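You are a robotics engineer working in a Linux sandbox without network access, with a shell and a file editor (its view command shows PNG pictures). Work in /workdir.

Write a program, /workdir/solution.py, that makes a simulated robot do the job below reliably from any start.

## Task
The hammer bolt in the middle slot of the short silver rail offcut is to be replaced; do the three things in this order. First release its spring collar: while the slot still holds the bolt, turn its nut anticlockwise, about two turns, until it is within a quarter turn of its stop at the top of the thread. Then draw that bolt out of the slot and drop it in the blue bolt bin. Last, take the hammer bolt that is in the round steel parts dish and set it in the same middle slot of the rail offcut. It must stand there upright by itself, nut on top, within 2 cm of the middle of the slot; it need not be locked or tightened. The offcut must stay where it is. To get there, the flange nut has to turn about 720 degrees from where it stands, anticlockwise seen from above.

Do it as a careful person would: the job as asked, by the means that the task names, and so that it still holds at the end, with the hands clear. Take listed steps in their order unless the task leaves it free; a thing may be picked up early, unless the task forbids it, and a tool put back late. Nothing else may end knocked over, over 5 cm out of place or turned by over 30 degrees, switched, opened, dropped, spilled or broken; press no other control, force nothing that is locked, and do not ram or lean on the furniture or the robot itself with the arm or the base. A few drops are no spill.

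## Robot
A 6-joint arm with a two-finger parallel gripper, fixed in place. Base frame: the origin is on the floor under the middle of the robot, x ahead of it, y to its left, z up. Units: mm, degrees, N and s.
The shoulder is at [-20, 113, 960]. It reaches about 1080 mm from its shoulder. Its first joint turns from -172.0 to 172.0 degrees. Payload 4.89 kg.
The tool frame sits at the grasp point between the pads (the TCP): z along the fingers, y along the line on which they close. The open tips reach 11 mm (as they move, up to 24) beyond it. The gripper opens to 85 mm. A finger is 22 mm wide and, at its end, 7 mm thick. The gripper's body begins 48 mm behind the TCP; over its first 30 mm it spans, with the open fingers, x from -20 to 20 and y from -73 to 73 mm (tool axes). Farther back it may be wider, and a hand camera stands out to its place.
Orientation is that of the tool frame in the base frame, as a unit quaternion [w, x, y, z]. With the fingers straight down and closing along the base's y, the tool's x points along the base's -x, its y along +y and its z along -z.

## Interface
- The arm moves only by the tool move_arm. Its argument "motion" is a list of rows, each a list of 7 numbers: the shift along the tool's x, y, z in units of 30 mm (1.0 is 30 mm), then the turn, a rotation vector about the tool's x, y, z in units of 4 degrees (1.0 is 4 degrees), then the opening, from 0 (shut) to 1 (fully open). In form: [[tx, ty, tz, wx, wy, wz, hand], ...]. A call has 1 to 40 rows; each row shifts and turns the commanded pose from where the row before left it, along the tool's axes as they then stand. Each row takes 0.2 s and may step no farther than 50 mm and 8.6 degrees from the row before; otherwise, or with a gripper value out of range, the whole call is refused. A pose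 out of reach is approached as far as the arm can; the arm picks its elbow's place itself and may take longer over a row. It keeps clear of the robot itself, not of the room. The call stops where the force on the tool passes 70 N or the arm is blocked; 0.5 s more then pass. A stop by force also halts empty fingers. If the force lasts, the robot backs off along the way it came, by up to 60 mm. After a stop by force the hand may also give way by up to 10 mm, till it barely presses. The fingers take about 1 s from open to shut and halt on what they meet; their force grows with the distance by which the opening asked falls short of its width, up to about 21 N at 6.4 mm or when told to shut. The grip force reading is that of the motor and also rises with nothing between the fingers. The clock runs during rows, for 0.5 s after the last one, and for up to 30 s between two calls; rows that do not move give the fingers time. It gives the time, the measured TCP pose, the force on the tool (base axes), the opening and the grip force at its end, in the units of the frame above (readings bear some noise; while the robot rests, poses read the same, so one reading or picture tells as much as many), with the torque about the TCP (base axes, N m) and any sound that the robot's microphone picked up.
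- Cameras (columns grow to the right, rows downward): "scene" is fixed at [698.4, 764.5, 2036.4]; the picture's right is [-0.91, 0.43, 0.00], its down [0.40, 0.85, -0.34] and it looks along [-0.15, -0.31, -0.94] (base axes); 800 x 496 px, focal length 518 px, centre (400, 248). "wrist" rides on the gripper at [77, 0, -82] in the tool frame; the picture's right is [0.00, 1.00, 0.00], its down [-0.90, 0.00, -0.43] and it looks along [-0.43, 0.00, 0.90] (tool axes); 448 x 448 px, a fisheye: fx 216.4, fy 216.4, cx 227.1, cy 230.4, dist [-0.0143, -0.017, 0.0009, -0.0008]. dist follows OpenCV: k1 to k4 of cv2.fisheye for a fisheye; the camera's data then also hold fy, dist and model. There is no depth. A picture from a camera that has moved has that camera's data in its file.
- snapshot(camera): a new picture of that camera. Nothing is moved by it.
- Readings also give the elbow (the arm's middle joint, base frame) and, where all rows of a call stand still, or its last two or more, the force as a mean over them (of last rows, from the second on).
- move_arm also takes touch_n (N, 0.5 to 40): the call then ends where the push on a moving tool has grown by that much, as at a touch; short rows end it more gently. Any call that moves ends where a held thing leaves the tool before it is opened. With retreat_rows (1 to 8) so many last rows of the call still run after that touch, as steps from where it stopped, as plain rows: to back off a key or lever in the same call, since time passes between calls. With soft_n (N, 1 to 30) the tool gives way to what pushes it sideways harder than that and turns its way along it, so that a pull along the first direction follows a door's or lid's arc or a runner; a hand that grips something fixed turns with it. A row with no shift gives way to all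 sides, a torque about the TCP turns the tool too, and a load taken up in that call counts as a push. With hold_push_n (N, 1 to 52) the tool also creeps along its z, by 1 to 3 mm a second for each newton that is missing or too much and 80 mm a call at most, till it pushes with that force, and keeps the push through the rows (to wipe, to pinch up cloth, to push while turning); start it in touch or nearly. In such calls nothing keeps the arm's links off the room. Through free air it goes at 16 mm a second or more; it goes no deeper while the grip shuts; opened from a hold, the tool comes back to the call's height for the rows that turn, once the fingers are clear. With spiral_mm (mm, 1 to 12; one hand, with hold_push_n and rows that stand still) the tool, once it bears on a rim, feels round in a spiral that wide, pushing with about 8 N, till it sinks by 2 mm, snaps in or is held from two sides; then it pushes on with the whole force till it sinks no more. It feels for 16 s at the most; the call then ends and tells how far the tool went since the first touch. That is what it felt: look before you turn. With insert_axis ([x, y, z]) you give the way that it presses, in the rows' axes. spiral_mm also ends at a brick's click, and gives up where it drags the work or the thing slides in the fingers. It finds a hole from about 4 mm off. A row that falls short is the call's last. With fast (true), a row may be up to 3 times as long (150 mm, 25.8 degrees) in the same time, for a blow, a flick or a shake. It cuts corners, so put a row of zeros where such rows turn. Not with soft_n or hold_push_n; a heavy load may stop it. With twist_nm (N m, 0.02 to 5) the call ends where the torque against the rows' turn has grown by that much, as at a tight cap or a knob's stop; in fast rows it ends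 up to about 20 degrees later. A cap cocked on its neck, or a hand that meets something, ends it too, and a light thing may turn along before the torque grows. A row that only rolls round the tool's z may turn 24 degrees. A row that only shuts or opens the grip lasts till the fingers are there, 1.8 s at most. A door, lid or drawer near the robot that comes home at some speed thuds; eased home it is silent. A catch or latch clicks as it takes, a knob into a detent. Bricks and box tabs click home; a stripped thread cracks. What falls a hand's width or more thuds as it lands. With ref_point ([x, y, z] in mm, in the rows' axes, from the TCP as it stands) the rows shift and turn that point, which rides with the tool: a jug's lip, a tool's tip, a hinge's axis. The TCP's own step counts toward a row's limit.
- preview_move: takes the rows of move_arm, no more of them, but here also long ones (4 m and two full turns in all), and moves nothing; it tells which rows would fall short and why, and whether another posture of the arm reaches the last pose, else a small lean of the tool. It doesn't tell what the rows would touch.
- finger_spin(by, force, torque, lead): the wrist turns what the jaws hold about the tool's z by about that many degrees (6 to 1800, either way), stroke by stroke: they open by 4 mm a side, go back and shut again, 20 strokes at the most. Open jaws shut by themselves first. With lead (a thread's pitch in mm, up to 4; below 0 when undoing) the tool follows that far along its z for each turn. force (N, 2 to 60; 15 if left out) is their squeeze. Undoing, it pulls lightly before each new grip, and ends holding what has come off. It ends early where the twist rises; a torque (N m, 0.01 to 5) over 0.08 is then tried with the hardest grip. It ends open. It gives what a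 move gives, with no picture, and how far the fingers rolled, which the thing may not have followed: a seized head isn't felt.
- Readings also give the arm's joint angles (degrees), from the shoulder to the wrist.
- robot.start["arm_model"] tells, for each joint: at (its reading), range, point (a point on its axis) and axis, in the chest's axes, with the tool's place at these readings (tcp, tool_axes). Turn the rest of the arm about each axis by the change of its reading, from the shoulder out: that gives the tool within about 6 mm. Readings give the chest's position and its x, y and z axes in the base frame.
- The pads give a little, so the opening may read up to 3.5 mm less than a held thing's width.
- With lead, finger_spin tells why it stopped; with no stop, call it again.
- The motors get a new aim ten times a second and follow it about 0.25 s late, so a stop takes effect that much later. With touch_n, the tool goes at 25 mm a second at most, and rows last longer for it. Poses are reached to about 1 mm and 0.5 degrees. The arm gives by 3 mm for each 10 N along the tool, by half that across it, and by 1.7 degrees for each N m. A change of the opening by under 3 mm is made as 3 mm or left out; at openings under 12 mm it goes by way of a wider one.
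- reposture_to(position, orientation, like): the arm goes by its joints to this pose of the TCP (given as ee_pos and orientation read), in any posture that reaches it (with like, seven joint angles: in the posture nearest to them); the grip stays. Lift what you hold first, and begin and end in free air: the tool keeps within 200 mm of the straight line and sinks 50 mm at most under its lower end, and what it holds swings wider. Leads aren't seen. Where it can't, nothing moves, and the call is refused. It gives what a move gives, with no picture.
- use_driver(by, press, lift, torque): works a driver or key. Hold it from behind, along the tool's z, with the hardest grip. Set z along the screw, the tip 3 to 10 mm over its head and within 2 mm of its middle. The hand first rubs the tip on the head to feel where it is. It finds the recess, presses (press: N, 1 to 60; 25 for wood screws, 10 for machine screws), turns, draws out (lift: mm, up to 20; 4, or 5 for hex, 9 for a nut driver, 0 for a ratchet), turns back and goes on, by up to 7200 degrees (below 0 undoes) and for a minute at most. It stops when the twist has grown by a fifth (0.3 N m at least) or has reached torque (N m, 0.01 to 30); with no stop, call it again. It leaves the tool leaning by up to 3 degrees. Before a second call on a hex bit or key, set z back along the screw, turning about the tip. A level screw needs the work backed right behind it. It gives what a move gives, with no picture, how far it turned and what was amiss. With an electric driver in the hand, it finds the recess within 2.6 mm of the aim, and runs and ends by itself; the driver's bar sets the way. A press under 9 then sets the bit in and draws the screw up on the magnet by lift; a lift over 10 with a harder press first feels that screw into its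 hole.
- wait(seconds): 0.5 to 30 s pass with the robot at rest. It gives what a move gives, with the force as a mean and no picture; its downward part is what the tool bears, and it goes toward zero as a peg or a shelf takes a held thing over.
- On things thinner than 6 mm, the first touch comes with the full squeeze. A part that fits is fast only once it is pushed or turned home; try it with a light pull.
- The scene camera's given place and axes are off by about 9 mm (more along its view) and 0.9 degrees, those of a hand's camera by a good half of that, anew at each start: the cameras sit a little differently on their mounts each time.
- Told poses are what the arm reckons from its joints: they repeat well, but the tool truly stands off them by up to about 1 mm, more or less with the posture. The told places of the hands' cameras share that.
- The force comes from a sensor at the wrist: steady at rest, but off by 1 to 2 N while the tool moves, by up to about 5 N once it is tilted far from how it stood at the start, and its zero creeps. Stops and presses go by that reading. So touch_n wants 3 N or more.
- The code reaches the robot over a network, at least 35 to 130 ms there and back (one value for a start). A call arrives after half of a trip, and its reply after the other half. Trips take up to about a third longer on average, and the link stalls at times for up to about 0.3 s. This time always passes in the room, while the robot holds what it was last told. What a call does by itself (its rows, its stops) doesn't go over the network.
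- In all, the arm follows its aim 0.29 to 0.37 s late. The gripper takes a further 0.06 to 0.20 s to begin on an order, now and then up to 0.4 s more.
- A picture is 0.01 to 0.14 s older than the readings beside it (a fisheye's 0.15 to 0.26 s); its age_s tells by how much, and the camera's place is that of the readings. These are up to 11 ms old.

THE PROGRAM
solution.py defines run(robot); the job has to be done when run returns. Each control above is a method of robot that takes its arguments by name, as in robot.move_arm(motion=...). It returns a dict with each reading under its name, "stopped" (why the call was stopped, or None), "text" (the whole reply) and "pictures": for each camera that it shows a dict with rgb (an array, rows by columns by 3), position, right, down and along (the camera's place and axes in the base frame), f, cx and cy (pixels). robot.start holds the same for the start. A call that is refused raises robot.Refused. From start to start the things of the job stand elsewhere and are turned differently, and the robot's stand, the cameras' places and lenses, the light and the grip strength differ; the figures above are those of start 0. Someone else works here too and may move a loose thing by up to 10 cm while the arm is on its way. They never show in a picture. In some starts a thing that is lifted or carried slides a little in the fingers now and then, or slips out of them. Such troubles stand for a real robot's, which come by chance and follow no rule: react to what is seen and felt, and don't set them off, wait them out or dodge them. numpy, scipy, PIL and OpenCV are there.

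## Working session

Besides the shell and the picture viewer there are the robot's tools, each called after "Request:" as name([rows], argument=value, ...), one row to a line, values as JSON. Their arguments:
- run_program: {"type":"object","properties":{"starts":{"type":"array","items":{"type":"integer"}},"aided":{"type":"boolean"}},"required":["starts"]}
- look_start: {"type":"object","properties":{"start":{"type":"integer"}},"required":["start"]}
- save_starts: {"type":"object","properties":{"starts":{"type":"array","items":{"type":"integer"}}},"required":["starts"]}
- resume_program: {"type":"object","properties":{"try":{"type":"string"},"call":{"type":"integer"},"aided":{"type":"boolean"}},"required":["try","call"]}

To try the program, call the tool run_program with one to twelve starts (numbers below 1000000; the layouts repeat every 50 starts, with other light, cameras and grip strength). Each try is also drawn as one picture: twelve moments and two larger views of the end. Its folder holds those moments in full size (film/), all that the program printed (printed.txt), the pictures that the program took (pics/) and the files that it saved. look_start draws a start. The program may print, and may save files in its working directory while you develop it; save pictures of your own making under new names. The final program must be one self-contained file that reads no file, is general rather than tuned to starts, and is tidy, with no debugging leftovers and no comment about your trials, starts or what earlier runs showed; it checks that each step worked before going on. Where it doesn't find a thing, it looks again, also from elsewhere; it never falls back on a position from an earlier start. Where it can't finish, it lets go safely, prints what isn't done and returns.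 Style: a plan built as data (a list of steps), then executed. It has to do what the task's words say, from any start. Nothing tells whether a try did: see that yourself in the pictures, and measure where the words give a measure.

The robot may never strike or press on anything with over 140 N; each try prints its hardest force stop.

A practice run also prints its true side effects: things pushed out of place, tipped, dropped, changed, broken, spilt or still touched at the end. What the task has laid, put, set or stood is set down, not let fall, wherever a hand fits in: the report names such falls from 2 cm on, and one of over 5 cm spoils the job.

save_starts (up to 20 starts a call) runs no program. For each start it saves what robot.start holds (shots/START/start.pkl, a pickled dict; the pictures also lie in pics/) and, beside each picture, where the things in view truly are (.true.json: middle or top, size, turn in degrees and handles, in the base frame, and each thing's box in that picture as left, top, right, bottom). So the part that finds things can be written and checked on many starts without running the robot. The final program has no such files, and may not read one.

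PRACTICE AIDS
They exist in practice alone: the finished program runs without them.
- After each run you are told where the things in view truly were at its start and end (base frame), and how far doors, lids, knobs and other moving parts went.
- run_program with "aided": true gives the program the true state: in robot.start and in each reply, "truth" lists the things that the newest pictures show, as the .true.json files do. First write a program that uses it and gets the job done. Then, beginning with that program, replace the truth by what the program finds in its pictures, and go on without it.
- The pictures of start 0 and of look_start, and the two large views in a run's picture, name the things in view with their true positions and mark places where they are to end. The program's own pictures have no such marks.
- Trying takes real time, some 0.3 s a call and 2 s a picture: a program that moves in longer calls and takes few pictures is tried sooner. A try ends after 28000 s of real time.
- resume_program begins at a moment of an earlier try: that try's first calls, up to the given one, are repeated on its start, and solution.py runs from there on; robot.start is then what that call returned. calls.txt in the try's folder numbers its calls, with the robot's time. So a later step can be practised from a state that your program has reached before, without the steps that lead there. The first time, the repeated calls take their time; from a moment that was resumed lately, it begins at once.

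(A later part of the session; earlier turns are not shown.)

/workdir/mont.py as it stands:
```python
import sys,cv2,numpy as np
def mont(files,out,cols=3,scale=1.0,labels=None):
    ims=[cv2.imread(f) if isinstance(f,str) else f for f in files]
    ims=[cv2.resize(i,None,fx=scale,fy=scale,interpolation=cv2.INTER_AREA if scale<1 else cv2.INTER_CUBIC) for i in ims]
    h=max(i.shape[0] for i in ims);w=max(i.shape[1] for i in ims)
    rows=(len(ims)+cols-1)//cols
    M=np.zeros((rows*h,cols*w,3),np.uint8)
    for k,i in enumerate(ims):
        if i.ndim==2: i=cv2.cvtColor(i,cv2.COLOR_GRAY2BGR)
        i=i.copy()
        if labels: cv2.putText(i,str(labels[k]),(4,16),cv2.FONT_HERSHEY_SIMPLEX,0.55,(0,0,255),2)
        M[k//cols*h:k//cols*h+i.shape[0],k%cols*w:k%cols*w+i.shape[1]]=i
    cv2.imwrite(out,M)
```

View /workdir/v/m1.png

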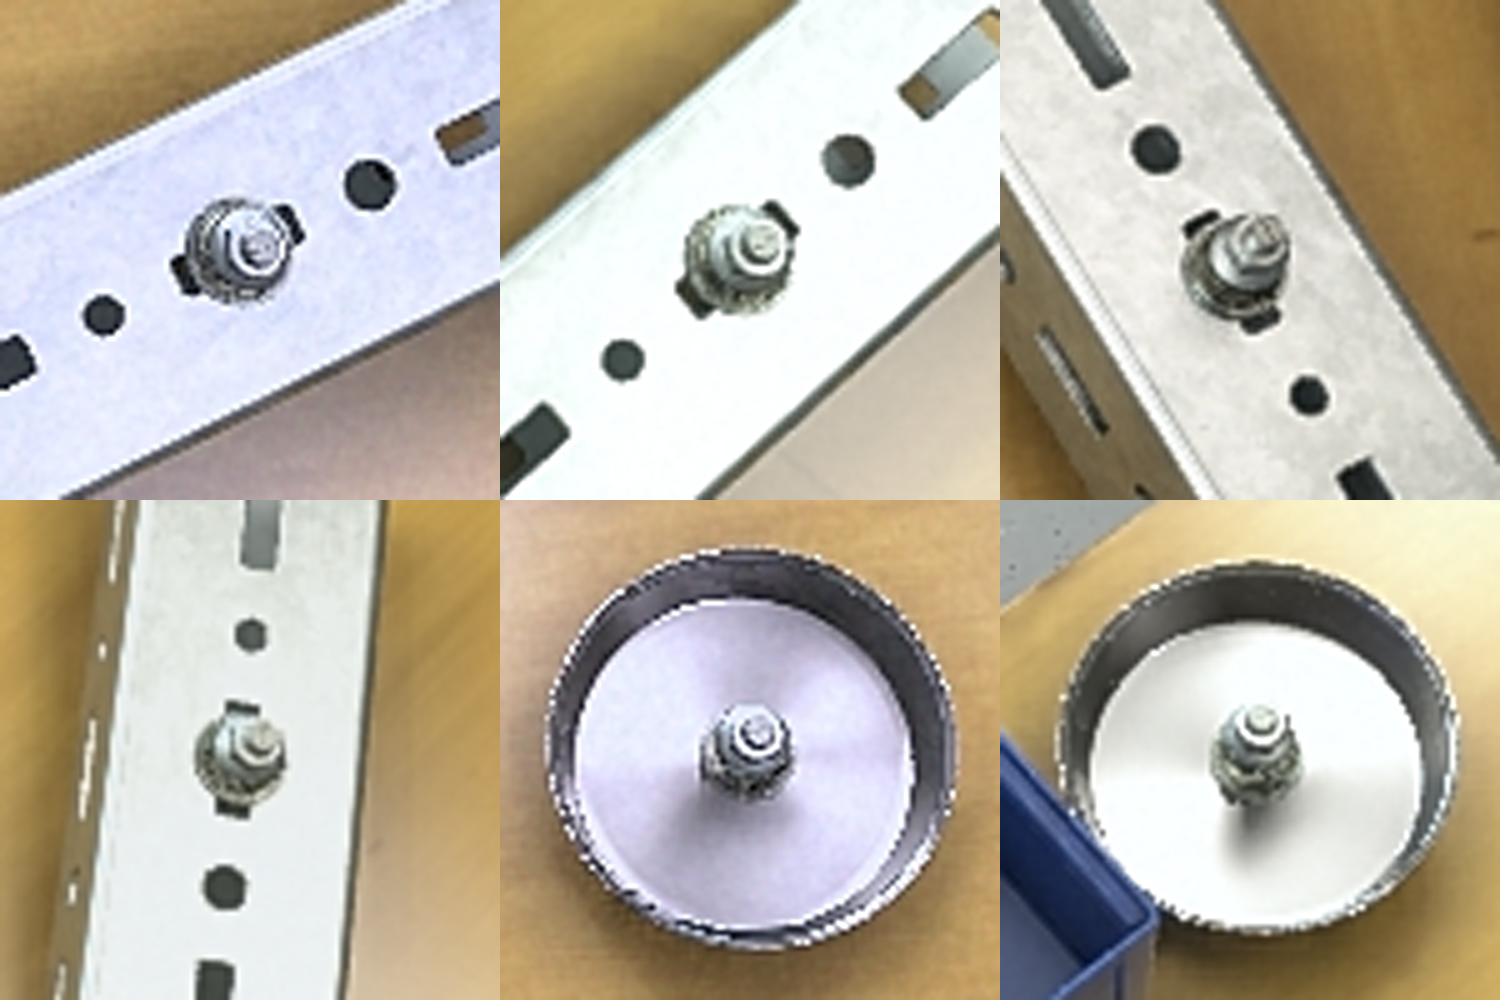

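```bash
cd /workdir; python3 -c "
import json
for x in json.load(open('shots/15/pics/000_scene.true.json'))['things']: print(x)
"
cat > base.py <<'E'
import numpy as np, cv2, pickle
from scipy.spatial.transform import Rotation as Rot

def quat_R(q):
    return Rot.from_quat([q[1],q[2],q[3],q[0]]).as_matrix()
def down(yaw, lean=0.0):
    """fingers down; yaw 0: closing along base y. lean about tool y"""
    return Rot.from_euler('z',yaw,degrees=True).as_matrix()@np.diag([-1.,1,-1])@Rot.from_euler('y',lean,degrees=True).as_matrix()
class Arm:
    def __init__(s,robot):
        s.r=robot; s.last=robot.start; s.hand=1.0; s.log=[]
    @property
    def p(s): return np.array(s.last['ee_pos'],float)
    @property
    def R(s): return quat_R(s.last['orientation'])
    def show(s,tag):
        l=s.last
        print(tag,'t',l['t'],'p',l['ee_pos'],'q',l['orientation'],'F',l['ft_force'],'M',l['moment'],'w',l['gripper_width'],'ff',l['finger_force'],'j',l['joint angles'],'stop',l['stopped'])
    def rows(s,p,R,step=40,turn=8,hand=None):
        p0,R0=s.p,s.R
        rv=Rot.from_matrix(R0.T@R).as_rotvec()
        n=int(max(1,np.ceil(np.linalg.norm(p-p0)/step),np.ceil(np.degrees(np.linalg.norm(rv))/turn)))
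        out=[]
        for i in range(n):
            Ri=R0@Rot.from_rotvec(rv*i/n).as_matrix()
            out.append([*(Ri.T@(p-p0)/n/30),*(np.degrees(rv)/n/4),s.hand if hand is None else hand])
        return [[float(v) for v in r] for r in out]
    def go(s,p,R=None,step=40,turn=8,hand=None,**kw):
        if hand is not None: s.hand=hand
        rows=s.rows(np.array(p,float),s.R if R is None else R,step,turn)
        for i in range(0,len(rows),40):
            s.last=s.r.move_arm(motion=rows[i:i+40],**kw)
        return s.last
    def grip(s,h):
        s.hand=h
        s.last=s.r.move_arm(motion=[[0,0,0,0,0,0,h]]*2)
        return s.last
    def snap(s,cam='wrist',tag=''):
        r=s.r.snapshot(camera=cam)
        s.log.append(dict(tag=tag,cam=cam,pic=r['pictures'][cam],state={k:v for k,v in s.last.items() if k!='pictures'},reply={k:v for k,v in r.items() if k!='pictures'}))
        return r
    def dump(s,name='log.pkl'):
        pickle.dump(s.log,open(name,'wb'))
E
cat base.py > solution.py; cat >> solution.py <<'E'
def run(robot):
    a=Arm(robot)
    T=robot.start['truth']
    print(T)
    rail=[t for t in T if t['name']=='rail offcut'][0]
    c=np.array(rail['centre']);c[2]=975
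    a.go([c[0],c[1],1150],down(59));a.show('above')
    print(a.last.keys(), a.last['pictures'].keys()); print(a.last['text'])
    r=a.snap();print(r.keys());print(r['text'])
    for yaw in (59,149,-31):
        a.go([c[0],c[1],1020],down(yaw));a.show('near');a.snap()
    a.go([c[0],c[1],985],down(-31));a.show('near');a.snap()
    a.go([c[0],c[1],1060],down(59))
    R=down(59,-30);a.go(np.array([c[0],c[1],1000]),R);a.show('lean');a.snap()
    a.go([c[0],c[1],1150],down(59))
    d=np.array([420,440,0.])
    a.go(d+[0,0,1100],down(45));a.snap()
    for yaw in (0,45,90,135):
        a.go(d+[0,0,945],down(yaw));a.show('dish');a.snap()
    a.go(d+[0,0,1100],down(45))
    a.dump()
E
```

```text
{'name': 'flange nut', 'centre': [426.0, 681.0, 975.0], 'handles': [[426.0, 681.0, 977.0]], 'moves': 'turns', 'axis': [0.0, 0.0, -1.0], 'pivot': [426.0, 681.0, 969.0], 'now': 720.0, 'shut_open': [0.0, 3703.0], 'box': [514, 292, 529, 307]}
{'name': 'hammer bolt', 'centre': [426.0, 681.0, 965.0], 'size': [34.0, 12.0, 52.0], 'yaw': -121.0, 'tilt': 0, 'foot_top_z': [939.0, 991.0], 'box': [520, 294, 527, 312]}
{'name': 'bolt bin', 'centre': [770.0, 426.0, 912.0], 'size': [150.0, 235.0, 125.0], 'yaw': -70.0, 'tilt': 0, 'foot_top_z': [850.0, 975.0], 'handles': [[662.0, 387.0, 915.0]], 'box': [212, 268, 353, 425]}
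{'name': 'hammer bolt', 'centre': [420.0, 440.0, 890.0], 'size': [34.0, 12.0, 52.0], 'yaw': 0.0, 'tilt': 0, 'foot_top_z': [864.0, 916.0], 'box': [415, 221, 426, 240]}
{'name': 'rail offcut', 'centre': [426.0, 681.0, 900.0], 'size': [300.0, 100.0, 100.0], 'yaw': -121.0, 'tilt': 0, 'foot_top_z': [850.0, 950.0], 'box': [462, 222, 575, 395]}
{'name': 'flange nut', 'centre': [420.0, 440.0, 904.0], 'handles': [[420.0, 440.0, 906.0]], 'moves': 'turns', 'axis': [0.0, 0.0, -1.0], 'pivot': [420.0, 440.0, 898.0], 'now': 0.0, 'shut_open': [0.0, 3703.0], 'box': [416, 220, 429, 232]}
{'name': 'sprung washer', 'centre': [420.0, 440.0, 878.0], 'moves': 'slides', 'axis': [0.0, 0.0, 1.0], 'now': -0.0, 'shut_open': [0.0, 18.0], 'box': [413, 225, 431, 239]}
{'name': 'steel parts dish', 'centre': [420.0, 440.0, 871.0], 'size': [150.0, 146.0, 42.0], 'yaw': 0.0, 'tilt': 0, 'foot_top_z': [850.0, 892.0], 'box': [385, 194, 459, 263]}
{'name': 'sprung washer', 'centre': [426.0, 681.0, 953.0], 'moves': 'slides', 'axis': [0.0, 0.0, 1.0], 'now': -0.0, 'shut_open': [0.0, 18.0], 'box': [509, 292, 529, 312]}
```

Request:
run_program(starts=[15], aided=true)

```text
start 15: the program ran to its end; ended at 34 s after 25 calls; force stops 0; side effects: none; picture: runs/003_start15/film.png
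truly, at the start (base frame, mm): flange nut middle [426.0, 681.0, 975.0], turned to 720.0 degrees (shut 0.0, open 3703.0); hammer bolt middle [426.0, 681.0, 965.0], turned -121.0 degrees; bolt bin middle [770.0, 426.0, 912.0], turned -70.0 degrees; hammer bolt middle [420.0, 440.0, 890.0], turned 0.0 degrees; rail offcut middle [426.0, 681.0, 900.0], turned -121.0 degrees; flange nut middle [420.0, 440.0, 904.0], turned to 0.0 degrees (shut 0.0, open 3703.0); sprung washer middle [420.0, 440.0, 878.0], slid to -0.0 (shut 0.0, open 18.0); steel parts dish middle [420.0, 440.0, 871.0], turned 0.0 degrees; sprung washer middle [426.0, 681.0, 953.0], slid to -0.0 (shut 0.0, open 18.0)
truly, at the end (base frame, mm): flange nut middle [426.0, 681.0, 975.0], turned to 720.0 degrees (shut 0.0, open 3703.0); hammer bolt middle [426.0, 681.0, 965.0], turned -121.0 degrees; bolt bin middle [770.0, 426.0, 912.0], turned -70.0 degrees; hammer bolt middle [420.0, 440.0, 890.0], turned 0.0 degrees; rail offcut middle [426.0, 681.0, 900.0], turned -121.0 degrees; flange nut middle [420.0, 440.0, 904.0], turned to 0.0 degrees (shut 0.0, open 3703.0); sprung washer middle [420.0, 440.0, 878.0], slid to -0.0 (shut 0.0, open 18.0); steel parts dish middle [420.0, 440.0, 871.0], turned 0.0 degrees; sprung washer middle [426.0, 681.0, 953.0], slid to -0.0 (shut 0.0, open 18.0)
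truly, parts that move: flange nut turns from 0 (shut) to 3703 (open) degrees: 720 at the start, 720 to 720 on the way, 720 at the end; flange nut turns from 0 (shut) to 3703 (open) degrees: 0 at the start, 0 to 0 on the way, 0 at the end; sprung washer slides from 0 (shut) to 18 (open) mm: -0 at the start, -0 to -0 on the way, -0 at the end
6 p [425.8, 681.2, 1149.4] q [0.001, -0.493, 0.87, 0.002] F [-0.3, -0.3, 0.1] M [0.03, -0.01, 0.02] w 85.2 ff 0.1 j [51.8, 42.5, 0.0, 30.0, 72.7, 89.9, -7.3] stop None
dict_keys(['stopped', 'text', 't', 'ee_pos', 'orientation', 'ft_force', 'moment', 'gripper_width', 'finger_force', 'joint angles', 'elbow', "joints allow a turn about the tool's z of", 'chest position', 'chest axes', 'truth', 'pictures']) dict_keys([])
t: 2.6
ee_pos: [425.8, 681.2, 1149.4]
orientation: [0.001, -0.493, 0.87, 0.002]
ft_force: [-0.3, -0.3, 0.1]
moment: [0.03, -0.01, 0.02]
gripper_width: 85.2
finger_force: 0.1
joint angles: [51.8, 42.5, 0.0, 30.0, 72.7, 89.9, -7.3]
elbow: [232.1, 230.1, 1273.0]
joints allow a turn about the tool's z of: [180.0, -160.0]
chest position: [-0.0, -0.1, 960.0]
chest axes: [[1.0, 0.0, 0.0], [0.0, 1.0, 0.0], [0.0, 0.0, 1.0]]
dict_keys(['stopped', 'text', 'taken', 'truth', 'pictures'])
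taken
near t 4.2 p [426.3, 680.4, 1021.4] q [-0.001, -0.492, 0.87, -0.004] F [0.0, 0.0, 0.1] M [0.01, 0.0, 0.0] w 85.2 ff 0.1 j [51.8, 39.6, 0.0, 53.8, 93.1, 90.4, -7.2] stop None
near t 7.5 p [425.8, 680.9, 1019.8] q [0.001, 0.963, -0.268, -0.001] F [0.1, 1.0, 0.1] M [-0.15, 0.02, 0.0] w 85.2 ff 0.1 j [51.7, 39.5, 0.0, 54.2, 93.6, 89.9, -97.2] stop None
near t 12.9 p [425.7, 681.2, 1019.5] q [0.001, 0.266, 0.964, 0.002] F [0.1, -0.2, -0.1] M [0.02, 0.0, 0.0] w 85.2 ff 0.1 j [51.8, 39.3, 0.0, 54.7, 94.3, 90.0, 82.7] stop None
near t 13.9 p [425.6, 681.2, 985.4] q [0.001, 0.265, 0.964, 0.002] F [0.0, 0.6, 0.6] M [-0.09, 0.0, 0.01] w 85.2 ff 0.1 j [51.8, 40.0, 0.0, 58.6, 98.8, 90.0, 82.6] stop None
lean t 18.7 p [426.7, 681.4, 1000.9] q [0.227, -0.477, 0.84, 0.128] F [0.0, 1.4, 0.9] M [-0.22, 0.0, 0.05] w 85.2 ff 0.1 j [50.4, 28.2, 0.0, 88.2, 146.3, 85.6, -7.7] stop None
dish t 24.4 p [420.0, 439.6, 944.6] q [-0.002, 0.002, 1.0, -0.002] F [0.2, 0.7, 0.0] M [-0.09, 0.02, 0.0] w 85.2 ff 0.1 j [37.1, 14.6, 0.0, 103.4, 117.8, 90.1, 37.3] stop None
dish t 26.5 p [419.5, 440.1, 944.7] q [-0.001, -0.384, 0.924, -0.001] F [0.3, 0.2, 0.3] M [-0.03, 0.04, 0.02] w 85.2 ff 0.1 j [37.2, 14.6, 0.0, 103.5, 118.0, 90.1, -7.9] stop None
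dish t 28.5 p [420.0, 439.5, 945.6] q [0.0, -0.706, 0.708, -0.001] F [-0.3, 0.1, 0.5] M [-0.01, -0.04, 0.0] w 85.2 ff 0.1 j [37.1, 14.5, 0.0, 103.5, 118.0, 90.1, -52.7] stop None
dish t 30.5 p [419.9, 441.0, 944.9] q [-0.001, 0.924, -0.382, -0.002] F [0.2, -0.3, 0.7] M [0.04, 0.03, -0.01] w 85.2 ff 0.1 j [37.0, 14.6, 0.0, 103.4, 118.0, 89.8, -98.1] stop None
```

```bash
cd /workdir; ls -R runs/003_start15 | head -70; cat runs/003_start15/calls.txt | cut -c1-200; python3 - <<'E'
from mont import *
import pickle,glob
L=pickle.load(open(glob.glob('runs/003_start15/**/log.pkl',recursive=True)[0],'rb'))
mont([l['pic']['rgb'][:,:,::-1] for l in L],'v/m2.png',4,1.1,list(range(len(L))))
E
```

```text
runs/003_start15:
calls.txt
film
film.png
log.pkl
pics
printed.txt
solution.py

runs/003_start15/film:
00_0s.png
01_7s.png
02_7s.png
03_13s.png
04_13s.png
05_19s.png
06_19s.png
07_24s.png
08_24s.png
09_30s.png
10_30s.png
11_34s.png

runs/003_start15/pics:
000_scene.json
000_scene.png
000_wrist.json
000_wrist.png
002_wrist.json
002_wrist.png
004_wrist.json
004_wrist.png
007_wrist.json
007_wrist.png
010_wrist.json
010_wrist.png
012_wrist.json
012_wrist.png
016_wrist.json
016_wrist.png
019_wrist.json
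019_wrist.png
022_wrist.json
022_wrist.png
024_wrist.json
024_wrist.png
026_wrist.json
026_wrist.png
029_wrist.json
029_wrist.png
1 2.6 s move_arm
2 2.7 s snapshot
3 4.2 s move_arm
4 4.3 s snapshot
5 7.5 s move_arm
6 7.6 s snapshot
7 12.9 s move_arm
8 13.0 s snapshot
9 13.9 s move_arm
10 14.0 s snapshot
11 17.1 s move_arm
12 18.7 s move_arm
13 18.7 s snapshot
14 20.3 s move_arm
15 22.4 s move_arm
16 22.5 s snapshot
17 24.4 s move_arm
18 24.5 s snapshot
19 26.5 s move_arm
20 26.5 s snapshot
21 28.5 s move_arm
22 28.6 s snapshot
23 30.5 s move_arm
24 30.6 s snapshot
25 33.7 s move_arm
```

View /workdir/v/m2.png

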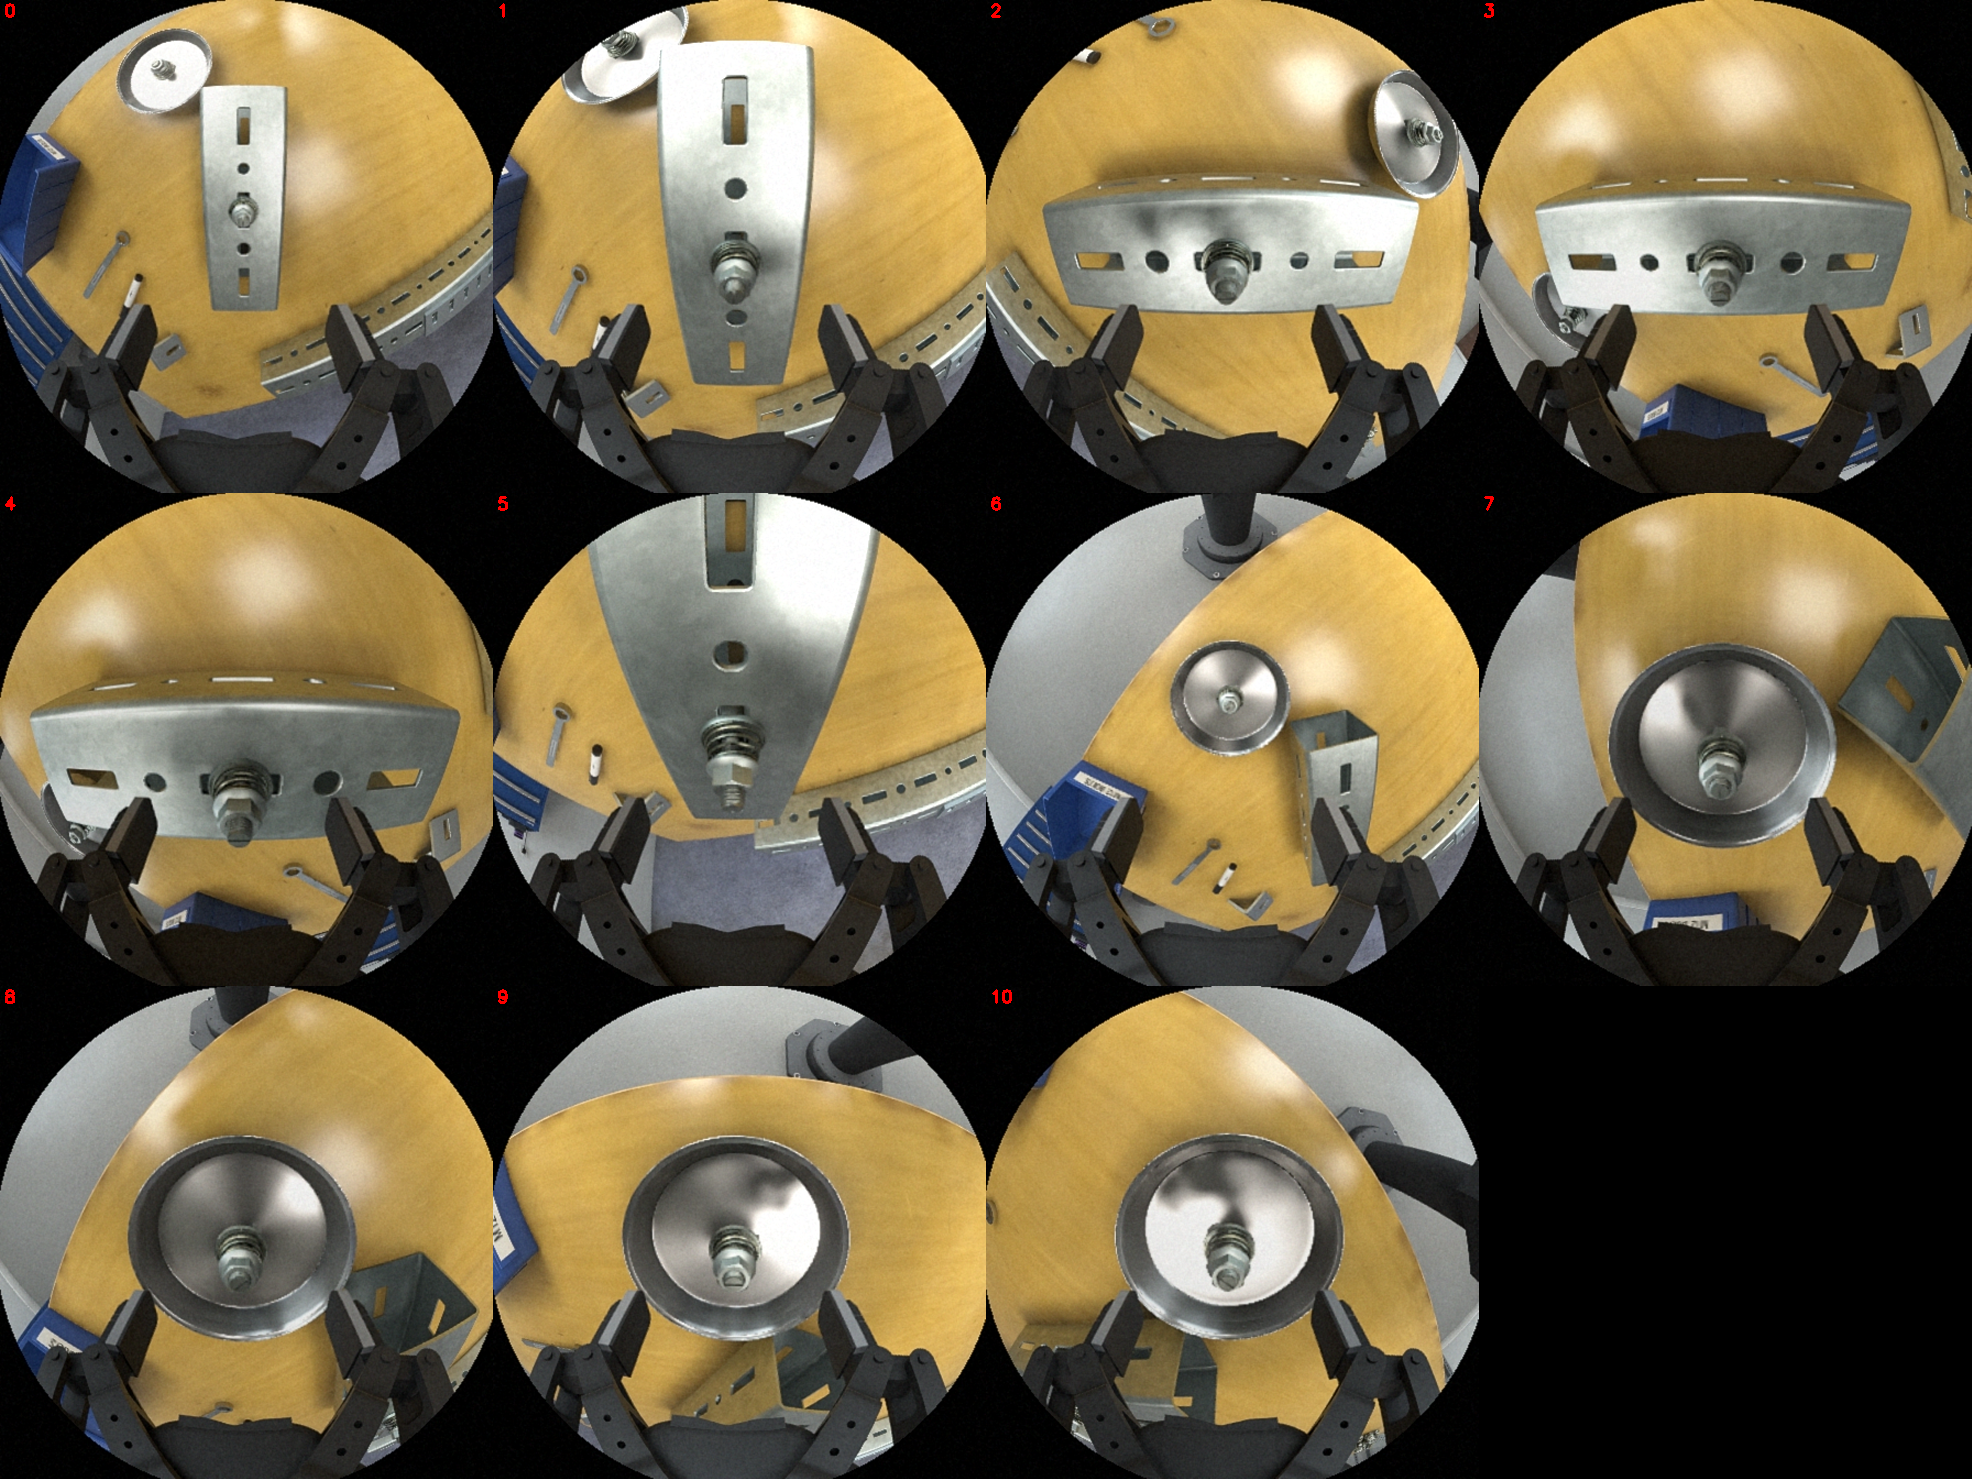

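View /workdir/runs/003_start15/film.png

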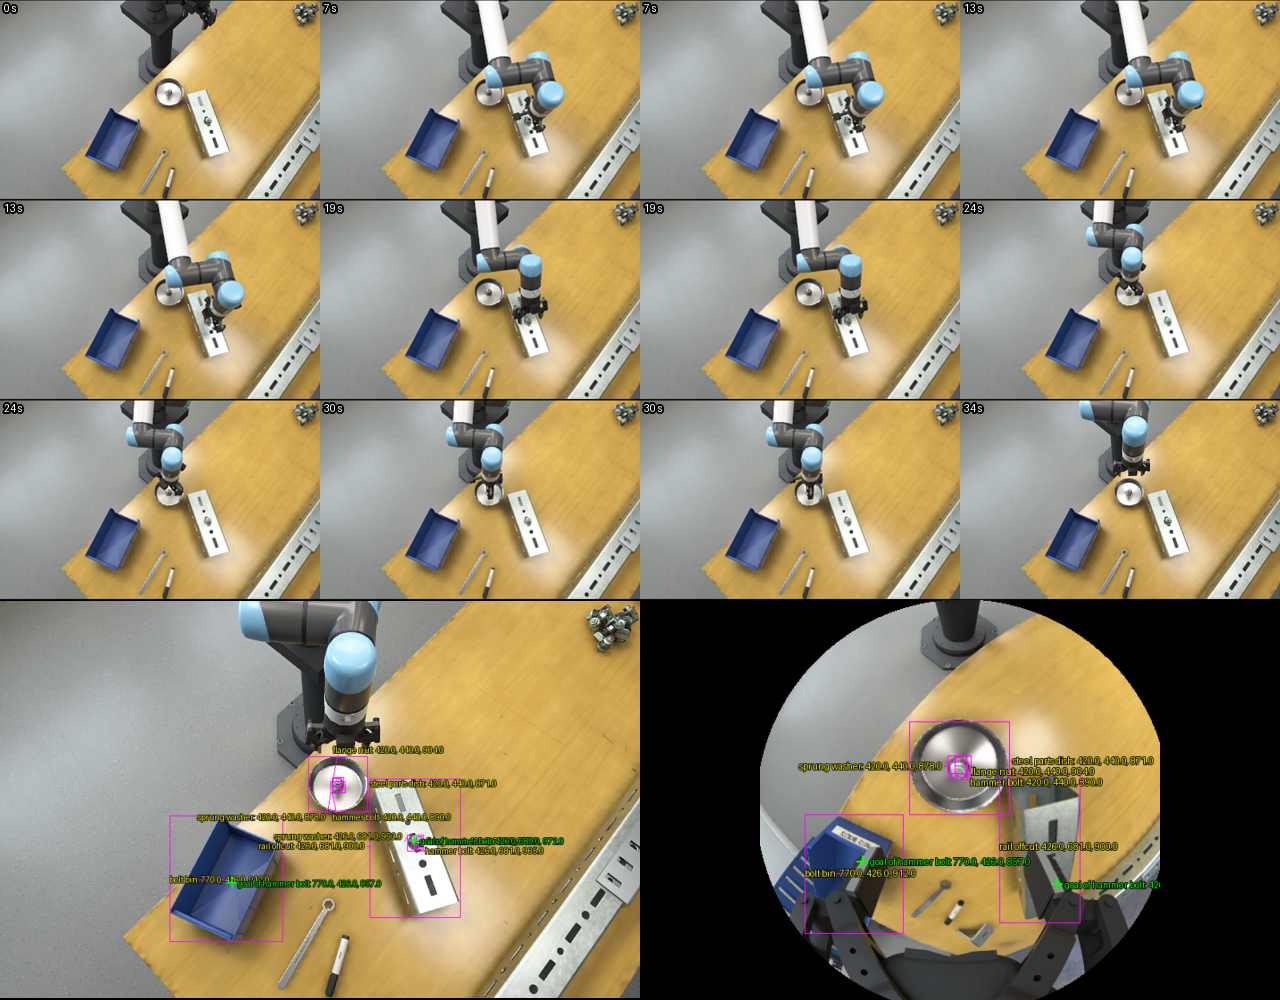

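```bash
cd /workdir; python3 - <<'E'
from mont import *
import pickle,glob
L=pickle.load(open('runs/003_start15/log.pkl','rb'))
ims=[]
for k,(x,y) in {1:(221,245),4:(218,280),5:(220,250),7:(220,245),8:(220,245),9:(220,245),10:(220,245),2:(220,245)}.items():
    ims.append(L[k]['pic']['rgb'][y-50:y+50,x-50:x+50,::-1])
mont(ims,'v/m2.png',4,4.8)
E
```

```text
(no output)
```

View /workdir/v/m2.png

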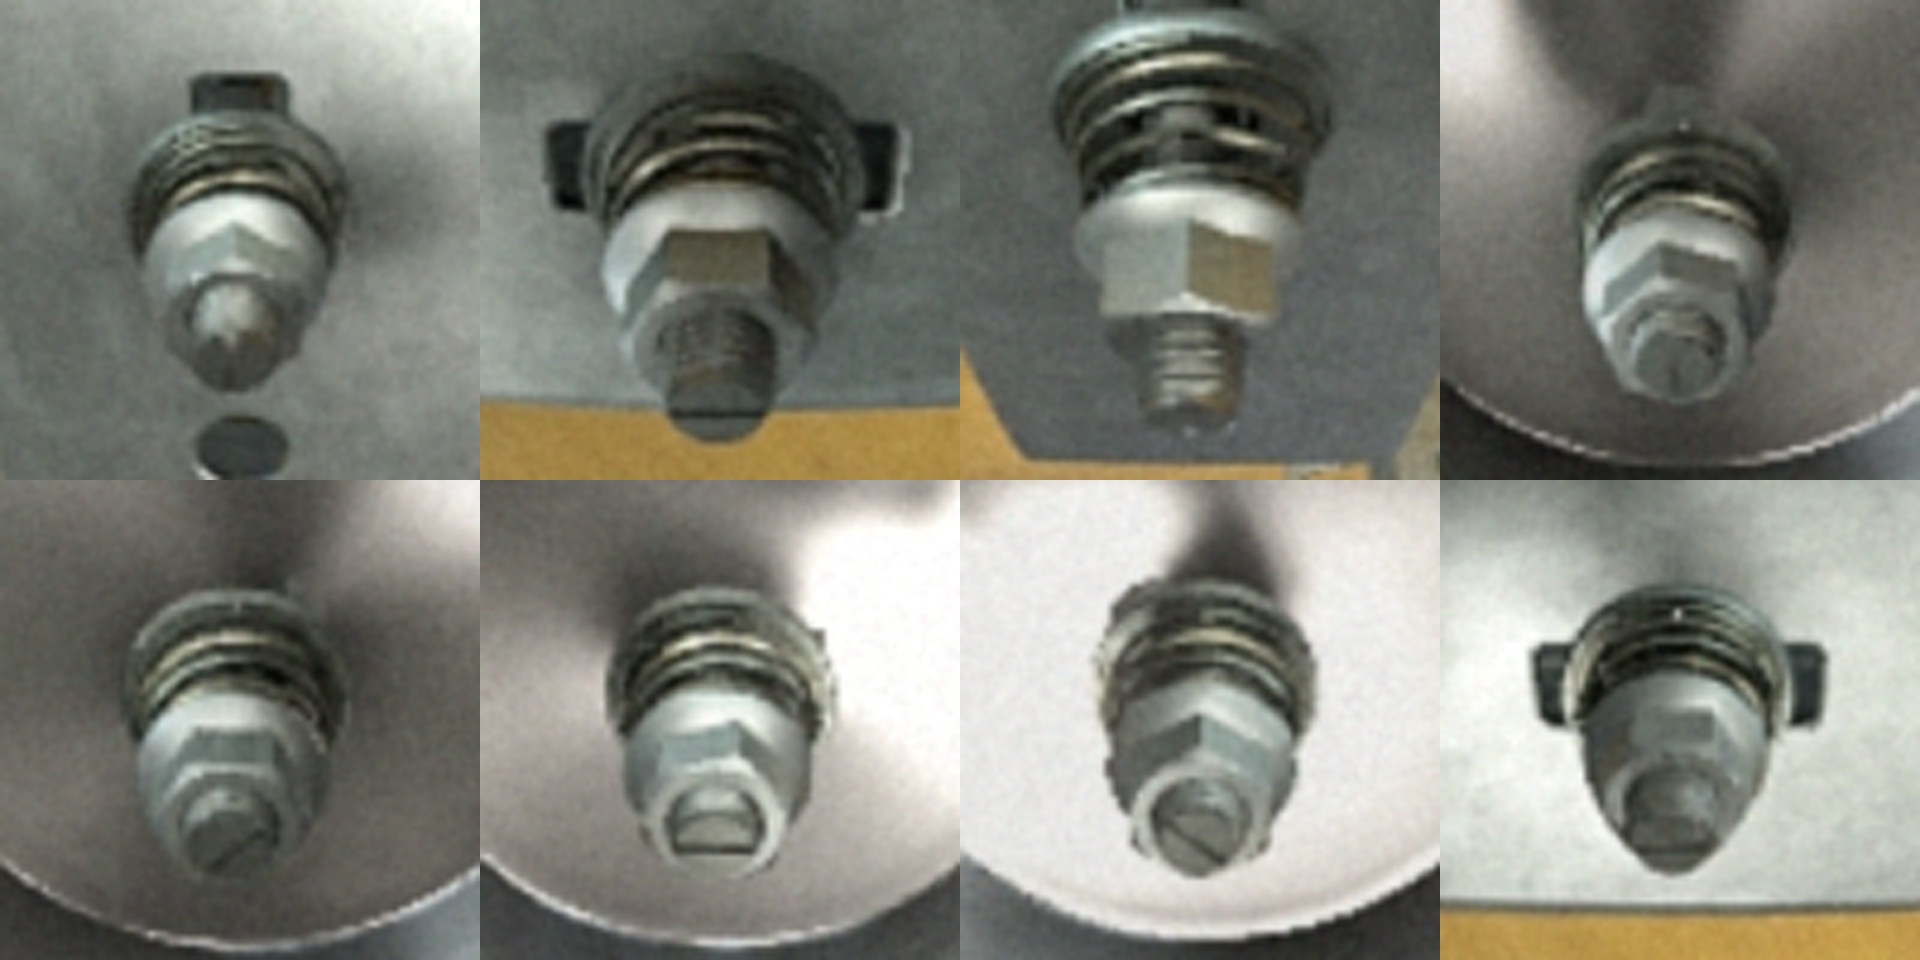

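```bash
cd /workdir; cat base.py > solution.py; cat >> solution.py <<'E'
def tr(a):
    r=a.snap()
    print('   ',[(t['name'],t['centre'],t.get('now'),t.get('yaw'),t.get('tilt')) for t in r['truth'] if t['name'] not in('bolt bin','steel parts dish')])
def run(robot):
    a=Arm(robot)
    T=robot.start['truth']
    rail=[t for t in T if t['name']=='rail offcut'][0]
    c=np.array(rail['centre']);c[2]=0
    R=down(59); u=-R[:,0]; v=R[:,1]
    a.go(c+[0,0,1100],R);a.show('above')
    for h in (0.0,0.22,0.4):
        a.go(c+u*75+v*25+[0,0,990],R,hand=h);a.grip(h);a.show('pre');
        a.go(c+u*75+v*25+[0,0,960],R,step=2,touch_n=4);a.show('touch');print(a.last['text'])
        a.go(a.p+[0,0,20],R);a.show('up')
    a.go(c+[0,0,1030],R,hand=0.5);a.show('above')
    a.go(c+[0,0,996],R,step=10);a.show('at');a.go(c+[0,0,996],R,step=10);a.show('at');tr(a)
    a.grip(0.1);a.show('grip');tr(a)
    a.last=robot.finger_spin(by=-360,lead=-1.75);print(a.last['text']);tr(a)
    a.last=robot.finger_spin(by=-500,lead=-1.75);print(a.last['text']);tr(a)
    a.dump()
E
```

```text
(no output)
```

Request:
run_program(starts=[15], aided=true)

```text
start 15: the program ran to its end; ended at 77 s after 23 calls; force stops 0; side effects: bolt nut is still touched; picture: runs/004_start15/film.png
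truly, at the start (base frame, mm): flange nut middle [426.0, 681.0, 975.0], turned to 720.0 degrees (shut 0.0, open 3703.0); hammer bolt middle [426.0, 681.0, 965.0], turned -121.0 degrees; bolt bin middle [770.0, 426.0, 912.0], turned -70.0 degrees; hammer bolt middle [420.0, 440.0, 890.0], turned 0.0 degrees; rail offcut middle [426.0, 681.0, 900.0], turned -121.0 degrees; flange nut middle [420.0, 440.0, 904.0], turned to 0.0 degrees (shut 0.0, open 3703.0); sprung washer middle [420.0, 440.0, 878.0], slid to -0.0 (shut 0.0, open 18.0); steel parts dish middle [420.0, 440.0, 871.0], turned 0.0 degrees; sprung washer middle [426.0, 681.0, 953.0], slid to -0.0 (shut 0.0, open 18.0)
truly, at the end (base frame, mm): flange nut middle [426.0, 681.0, 983.0], turned to 222.8 degrees (shut 0.0, open 3703.0); hammer bolt middle [426.0, 681.0, 970.0], turned -118.0 degrees; bolt bin middle [770.0, 426.0, 912.0], turned -70.0 degrees; hammer bolt middle [420.0, 440.0, 890.0], turned 0.0 degrees; rail offcut middle [426.0, 681.0, 900.0], turned -121.0 degrees; sprung washer middle [426.0, 681.0, 958.0], slid to -0.0 (shut 0.0, open 18.0); flange nut middle [420.0, 440.0, 904.0], turned to 0.0 degrees (shut 0.0, open 3703.0); sprung washer middle [420.0, 440.0, 878.0], slid to -0.0 (shut 0.0, open 18.0); steel parts dish middle [420.0, 440.0, 871.0], turned 0.0 degrees; marker pen middle [740.0, 730.0, 859.0], turned 25.0 degrees; ring spanner middle [753.0, 646.0, 854.0], turned 12.0 degrees; slotted rail middle [291.0, 1050.0, 900.0], turned 0.0 degrees
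truly, parts that move: flange nut turns from 0 (shut) to 3703 (open) degrees: 720 at the start, 720 to 720 on the way, 720 at the end; flange nut turns from 0 (shut) to 3703 (open) degrees: 0 at the start, 0 to 0 on the way, 0 at the end; sprung washer slides from 0 (shut) to 18 (open) mm: -0 at the start, -0 to -0 on the way, -0 at the end; flange nut turns from 0 (shut) to 3703 (open) degrees: 362.9 at the start, 362.9 to 362.9 on the way, 362.9 at the end; flange nut turns from 0 (shut) to 3703 (open) degrees: 222.8 at the start, 222.8 to 222.8 on the way, 222.8 at the end
None, -121.0, 0), ('sprung washer', [426.0, 681.0, 953.0], -0.0, None, None), ('flange nut', [420.0, 440.0, 904.0], 0.0, None, None), ('sprung washer', [420.0, 440.0, 878.0], -0.0, None, None), ('marker pen', [740.0, 730.0, 859.0], None, 25.0, 0), ('ring spanner', [753.0, 646.0, 854.0], None, 12.0, 1), ('slotted rail', [291.0, 1050.0, 900.0], None, 0.0, 0), ('short bracket', [780.0, 870.0, 856.0], None, 70.0, 45)]
t: 67.4
ee_pos: [426.2, 681.1, 998.0]
orientation: [0.004, -0.494, 0.87, 0.004]
ft_force: [-0.4, 0.2, 0.3]
mean force: [-0.22, 0.24, 0.2]
moment: [-0.03, -0.06, 0.01]
gripper_width: 28.1
finger_force: 0.1
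joint angles: [51.7, 39.5, 0.0, 57.7, 97.7, 89.7, -7.6]
elbow: [222.2, 215.9, 1287.9]
chest position: [-0.0, -0.1, 960.0]
chest axes: [[1.0, 0.0, 0.0], [0.0, 1.0, 0.0], [0.0, 0.0, 1.0]]
fingers rolled: -360.0
strokes: 4
    [('flange nut', [426.0, 681.0, 977.0], 362.9, None, None), ('hammer bolt', [426.0, 681.0, 965.0], None, -118.0, 0), ('hammer bolt', [420.0, 440.0, 890.0], None, 0.0, 0), ('rail offcut', [426.0, 681.0, 900.0], None, -121.0, 0), ('sprung washer', [426.0, 681.0, 953.0], -0.0, None, None), ('flange nut', [420.0, 440.0, 904.0], 0.0, None, None), ('sprung washer', [420.0, 440.0, 878.0], -0.0, None, None), ('marker pen', [740.0, 730.0, 859.0], None, 25.0, 0), ('ring spanner', [753.0, 646.0, 854.0], None, 12.0, 1), ('slotted rail', [291.0, 1050.0, 900.0], None, 0.0, 0), ('short bracket', [780.0, 870.0, 856.0], None, 70.0, 45)]
t: 76.6
ee_pos: [425.7, 680.9, 1003.3]
orientation: [-0.003, 0.986, 0.166, 0.001]
ft_force: [-0.4, 0.6, -0.4]
moment: [-0.09, -0.02, 0.0]
gripper_width: 18.0
finger_force: 27.0
joint angles: [51.7, 39.5, 0.0, 56.9, 96.7, 89.9, -147.4]
elbow: [222.2, 215.9, 1287.9]
chest position: [-0.0, -0.1, 960.0]
chest axes: [[1.0, 0.0, 0.0], [0.0, 1.0, 0.0], [0.0, 0.0, 1.0]]
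fingers rolled: -140.0
strokes: 2
stopped: it has come off its thread and is still held
    [('flange nut', [426.0, 681.0, 983.0], 222.8, None, None), ('hammer bolt', [426.0, 681.0, 970.0], None, -118.0, 1), ('hammer bolt', [420.0, 440.0, 890.0], None, 0.0, 0), ('rail offcut', [426.0, 681.0, 900.0], None, -121.0, 0), ('sprung washer', [426.0, 681.0, 958.0], -0.0, None, None), ('flange nut', [420.0, 440.0, 904.0], 0.0, None, None), ('sprung washer', [420.0, 440.0, 878.0], -0.0, None, None), ('marker pen', [740.0, 730.0, 859.0], None, 25.0, 0), ('ring spanner', [753.0, 646.0, 854.0], None, 12.0, 1), ('slotted rail', [291.0, 1050.0, 900.0], None, 0.0, 0)]
```

```bash
cd /workdir; cut -c1-330 runs/004_start15/printed.txt | grep -v "^chest\|^elbow\|^joint"; cat runs/004_start15/calls.txt;  python3 - <<'E'
from mont import *
import pickle,glob
L=pickle.load(open('runs/004_start15/log.pkl','rb'))
mont([l['pic']['rgb'][160:380,110:330,::-1] for l in L],'v/m2.png',2,3.5,list(range(len(L))))
E
```

```text
above t 2.6 p [425.9, 681.6, 1100.0] q [0.0, -0.492, 0.87, 0.001] F [-0.2, 0.2, -0.1] M [-0.01, -0.02, 0.01] w 85.2 ff 0.1 j [51.8, 40.2, 0.0, 41.4, 81.6, 89.9, -7.3] stop None
pre t 5.3 p [443.1, 757.5, 990.5] q [0.0, -0.492, 0.87, -0.001] F [0.1, -0.4, 0.6] M [0.05, 0.01, 0.01] w 0.0 ff 21.2 j [54.1, 54.8, 0.0, 31.1, 85.9, 90.1, -4.9] stop None
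touch t 8.3 p [443.0, 757.3, 974.1] q [0.0, -0.492, 0.87, -0.001] F [0.3, 1.0, 0.8] M [-0.12, 0.0, 0.01] w 0.0 ff 16.6 j [54.1, 54.6, 0.0, 34.0, 88.5, 90.1, -4.9] stop stopped in row 12: the force on the tool changed by as much as was asked; the commanded pose now lies on the row's line, as far along as the tool got
t: 8.3
ee_pos: [443.0, 757.3, 974.1]
orientation: [0.0, -0.492, 0.87, -0.001]
ft_force: [0.3, 1.0, 0.8]
moment: [-0.12, 0.0, 0.01]
gripper_width: 0.0
finger_force: 16.6
stopped in row 12: the force on the tool changed by as much as was asked; the commanded pose now lies on the row's line, as far along as the tool got
up t 9.3 p [443.1, 757.5, 993.7] q [0.0, -0.492, 0.87, -0.001] F [-0.2, 0.6, -0.1] M [-0.09, -0.03, -0.03] w 0.0 ff 21.3 j [54.1, 54.9, 0.0, 30.5, 85.4, 90.1, -4.9] stop None
pre t 12.0 p [443.6, 758.2, 990.3] q [-0.001, -0.492, 0.87, 0.004] F [-0.3, 0.8, 0.4] M [-0.11, -0.04, 0.0] w 18.8 ff 0.2 j [54.0, 54.8, 0.0, 31.2, 86.1, 89.6, -5.0] stop None
touch t 14.9 p [443.1, 758.0, 974.2] q [0.0, -0.493, 0.87, -0.001] F [0.4, 0.6, 1.3] M [-0.04, 0.02, 0.0] w 18.8 ff 0.0 j [54.1, 54.7, 0.0, 33.6, 88.4, 90.1, -4.9] stop stopped in row 11: the force on the tool changed by as much as was asked; the commanded pose now lies on the row's line, as far along as the tool got
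t: 14.9
ee_pos: [443.1, 758.0, 974.2]
orientation: [0.0, -0.493, 0.87, -0.001]
ft_force: [0.4, 0.6, 1.3]
moment: [-0.04, 0.02, 0.0]
gripper_width: 18.8
finger_force: 0.0
stopped in row 11: the force on the tool changed by as much as was asked; the commanded pose now lies on the row's line, as far along as the tool got
up t 15.8 p [443.4, 758.3, 993.7] q [0.0, -0.493, 0.87, -0.001] F [-0.3, -0.1, 0.3] M [0.0, -0.03, -0.01] w 18.8 ff 0.1 j [54.1, 55.1, 0.0, 30.2, 85.3, 90.1, -4.8] stop None
pre t 18.6 p [443.3, 758.6, 990.6] q [0.0, -0.493, 0.87, -0.001] F [-0.3, 0.0, 1.4] M [0.0, -0.05, 0.0] w 34.0 ff 0.1 j [54.1, 55.0, 0.0, 30.7, 85.7, 90.1, -4.8] stop None
touch t 21.7 p [443.1, 758.2, 973.0] q [0.0, -0.492, 0.87, 0.003] F [-0.2, 0.4, 0.8] M [-0.09, -0.03, 0.01] w 34.0 ff 0.1 j [54.0, 54.6, 0.0, 34.0, 88.7, 89.7, -5.0] stop stopped in row 13: the force on the tool changed by as much as was asked; the commanded pose now lies on the row's line, as far along as the tool got
t: 21.7
ee_pos: [443.1, 758.2, 973.0]
orientation: [0.0, -0.492, 0.87, 0.003]
ft_force: [-0.2, 0.4, 0.8]
moment: [-0.09, -0.03, 0.01]
gripper_width: 34.0
finger_force: 0.1
stopped in row 13: the force on the tool changed by as much as was asked; the commanded pose now lies on the row's line, as far along as the tool got
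up t 22.6 p [443.1, 758.2, 992.7] q [0.0, -0.492, 0.87, -0.001] F [0.4, 0.4, 0.5] M [-0.07, 0.08, 0.0] w 34.0 ff 0.0 j [54.2, 55.0, 0.0, 30.4, 85.4, 90.1, -4.8] stop None
above t 23.9 p [426.2, 680.9, 1029.8] q [0.001, -0.492, 0.87, 0.0] F [0.1, 0.4, 0.4] M [-0.08, 0.03, -0.01] w 42.8 ff 0.2 j [51.8, 39.4, 0.0, 53.0, 92.5, 90.1, -7.2] stop None
at t 25.5 p [425.2, 681.9, 996.6] q [0.0, -0.492, 0.87, -0.001] F [0.0, 0.2, 0.2] M [-0.03, 0.0, 0.01] w 42.8 ff 0.0 j [51.9, 40.0, 0.0, 56.9, 96.8, 90.2, -7.1] stop None
at t 26.4 p [426.8, 680.1, 995.5] q [0.0, -0.492, 0.87, 0.003] F [0.1, 0.5, 0.5] M [-0.08, 0.02, 0.01] w 42.8 ff 0.0 j [51.6, 39.8, 0.0, 57.4, 97.2, 89.7, -7.4] stop None
    [('flange nut', [426.0, 681.0, 975.0], 720.0, None, None), ('hammer bolt', [426.0, 681.0, 965.0], None, -121.0, 0), ('hammer bolt', [420.0, 440.0, 890.0], None, 0.0, 0), ('rail offcut', [426.0, 681.0, 900.0], None, -121.0, 0), ('sprung washer', [426.0, 681.0, 953.0], -0.0, None, None), ('flange nut', [420.0, 440.0, 904.0], 0
grip t 28.2 p [426.4, 680.6, 996.0] q [0.0, -0.492, 0.87, 0.003] F [0.4, 0.3, 1.3] M [-0.02, 0.05, 0.01] w 18.0 ff 23.9 j [51.6, 39.8, 0.0, 57.3, 97.2, 89.7, -7.4] stop None
    [('flange nut', [426.0, 681.0, 975.0], 720.0, None, None), ('hammer bolt', [426.0, 681.0, 965.0], None, -121.0, 0), ('hammer bolt', [420.0, 440.0, 890.0], None, 0.0, 0), ('rail offcut', [426.0, 681.0, 900.0], None, -121.0, 0), ('sprung washer', [426.0, 681.0, 953.0], -0.0, None, None), ('flange nut', [420.0, 440.0, 904.0], 0
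t: 67.4
ee_pos: [426.2, 681.1, 998.0]
orientation: [0.004, -0.494, 0.87, 0.004]
ft_force: [-0.4, 0.2, 0.3]
mean force: [-0.22, 0.24, 0.2]
moment: [-0.03, -0.06, 0.01]
gripper_width: 28.1
finger_force: 0.1
fingers rolled: -360.0
strokes: 4
    [('flange nut', [426.0, 681.0, 977.0], 362.9, None, None), ('hammer bolt', [426.0, 681.0, 965.0], None, -118.0, 0), ('hammer bolt', [420.0, 440.0, 890.0], None, 0.0, 0), ('rail offcut', [426.0, 681.0, 900.0], None, -121.0, 0), ('sprung washer', [426.0, 681.0, 953.0], -0.0, None, None), ('flange nut', [420.0, 440.0, 904.0], 0
t: 76.6
ee_pos: [425.7, 680.9, 1003.3]
orientation: [-0.003, 0.986, 0.166, 0.001]
ft_force: [-0.4, 0.6, -0.4]
moment: [-0.09, -0.02, 0.0]
gripper_width: 18.0
finger_force: 27.0
fingers rolled: -140.0
strokes: 2
stopped: it has come off its thread and is still held
    [('flange nut', [426.0, 681.0, 983.0], 222.8, None, None), ('hammer bolt', [426.0, 681.0, 970.0], None, -118.0, 1), ('hammer bolt', [420.0, 440.0, 890.0], None, 0.0, 0), ('rail offcut', [426.0, 681.0, 900.0], None, -121.0, 0), ('sprung washer', [426.0, 681.0, 958.0], -0.0, None, None), ('flange nut', [420.0, 440.0, 904.0], 0
1 2.6 s move_arm
2 4.2 s move_arm
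3 5.3 s move_arm
4 8.3 s move_arm
5 9.3 s move_arm
6 10.9 s move_arm
7 12.0 s move_arm
8 14.9 s move_arm
9 15.8 s move_arm
10 17.4 s move_arm
11 18.6 s move_arm
12 21.7 s move_arm
13 22.6 s move_arm
14 23.9 s move_arm
15 25.5 s move_arm
16 26.4 s move_arm
17 26.5 s snapshot
18 28.2 s move_arm
19 28.3 s snapshot
20 67.4 s finger_spin
21 67.5 s snapshot
22 76.6 s finger_spin
23 76.7 s snapshot
```

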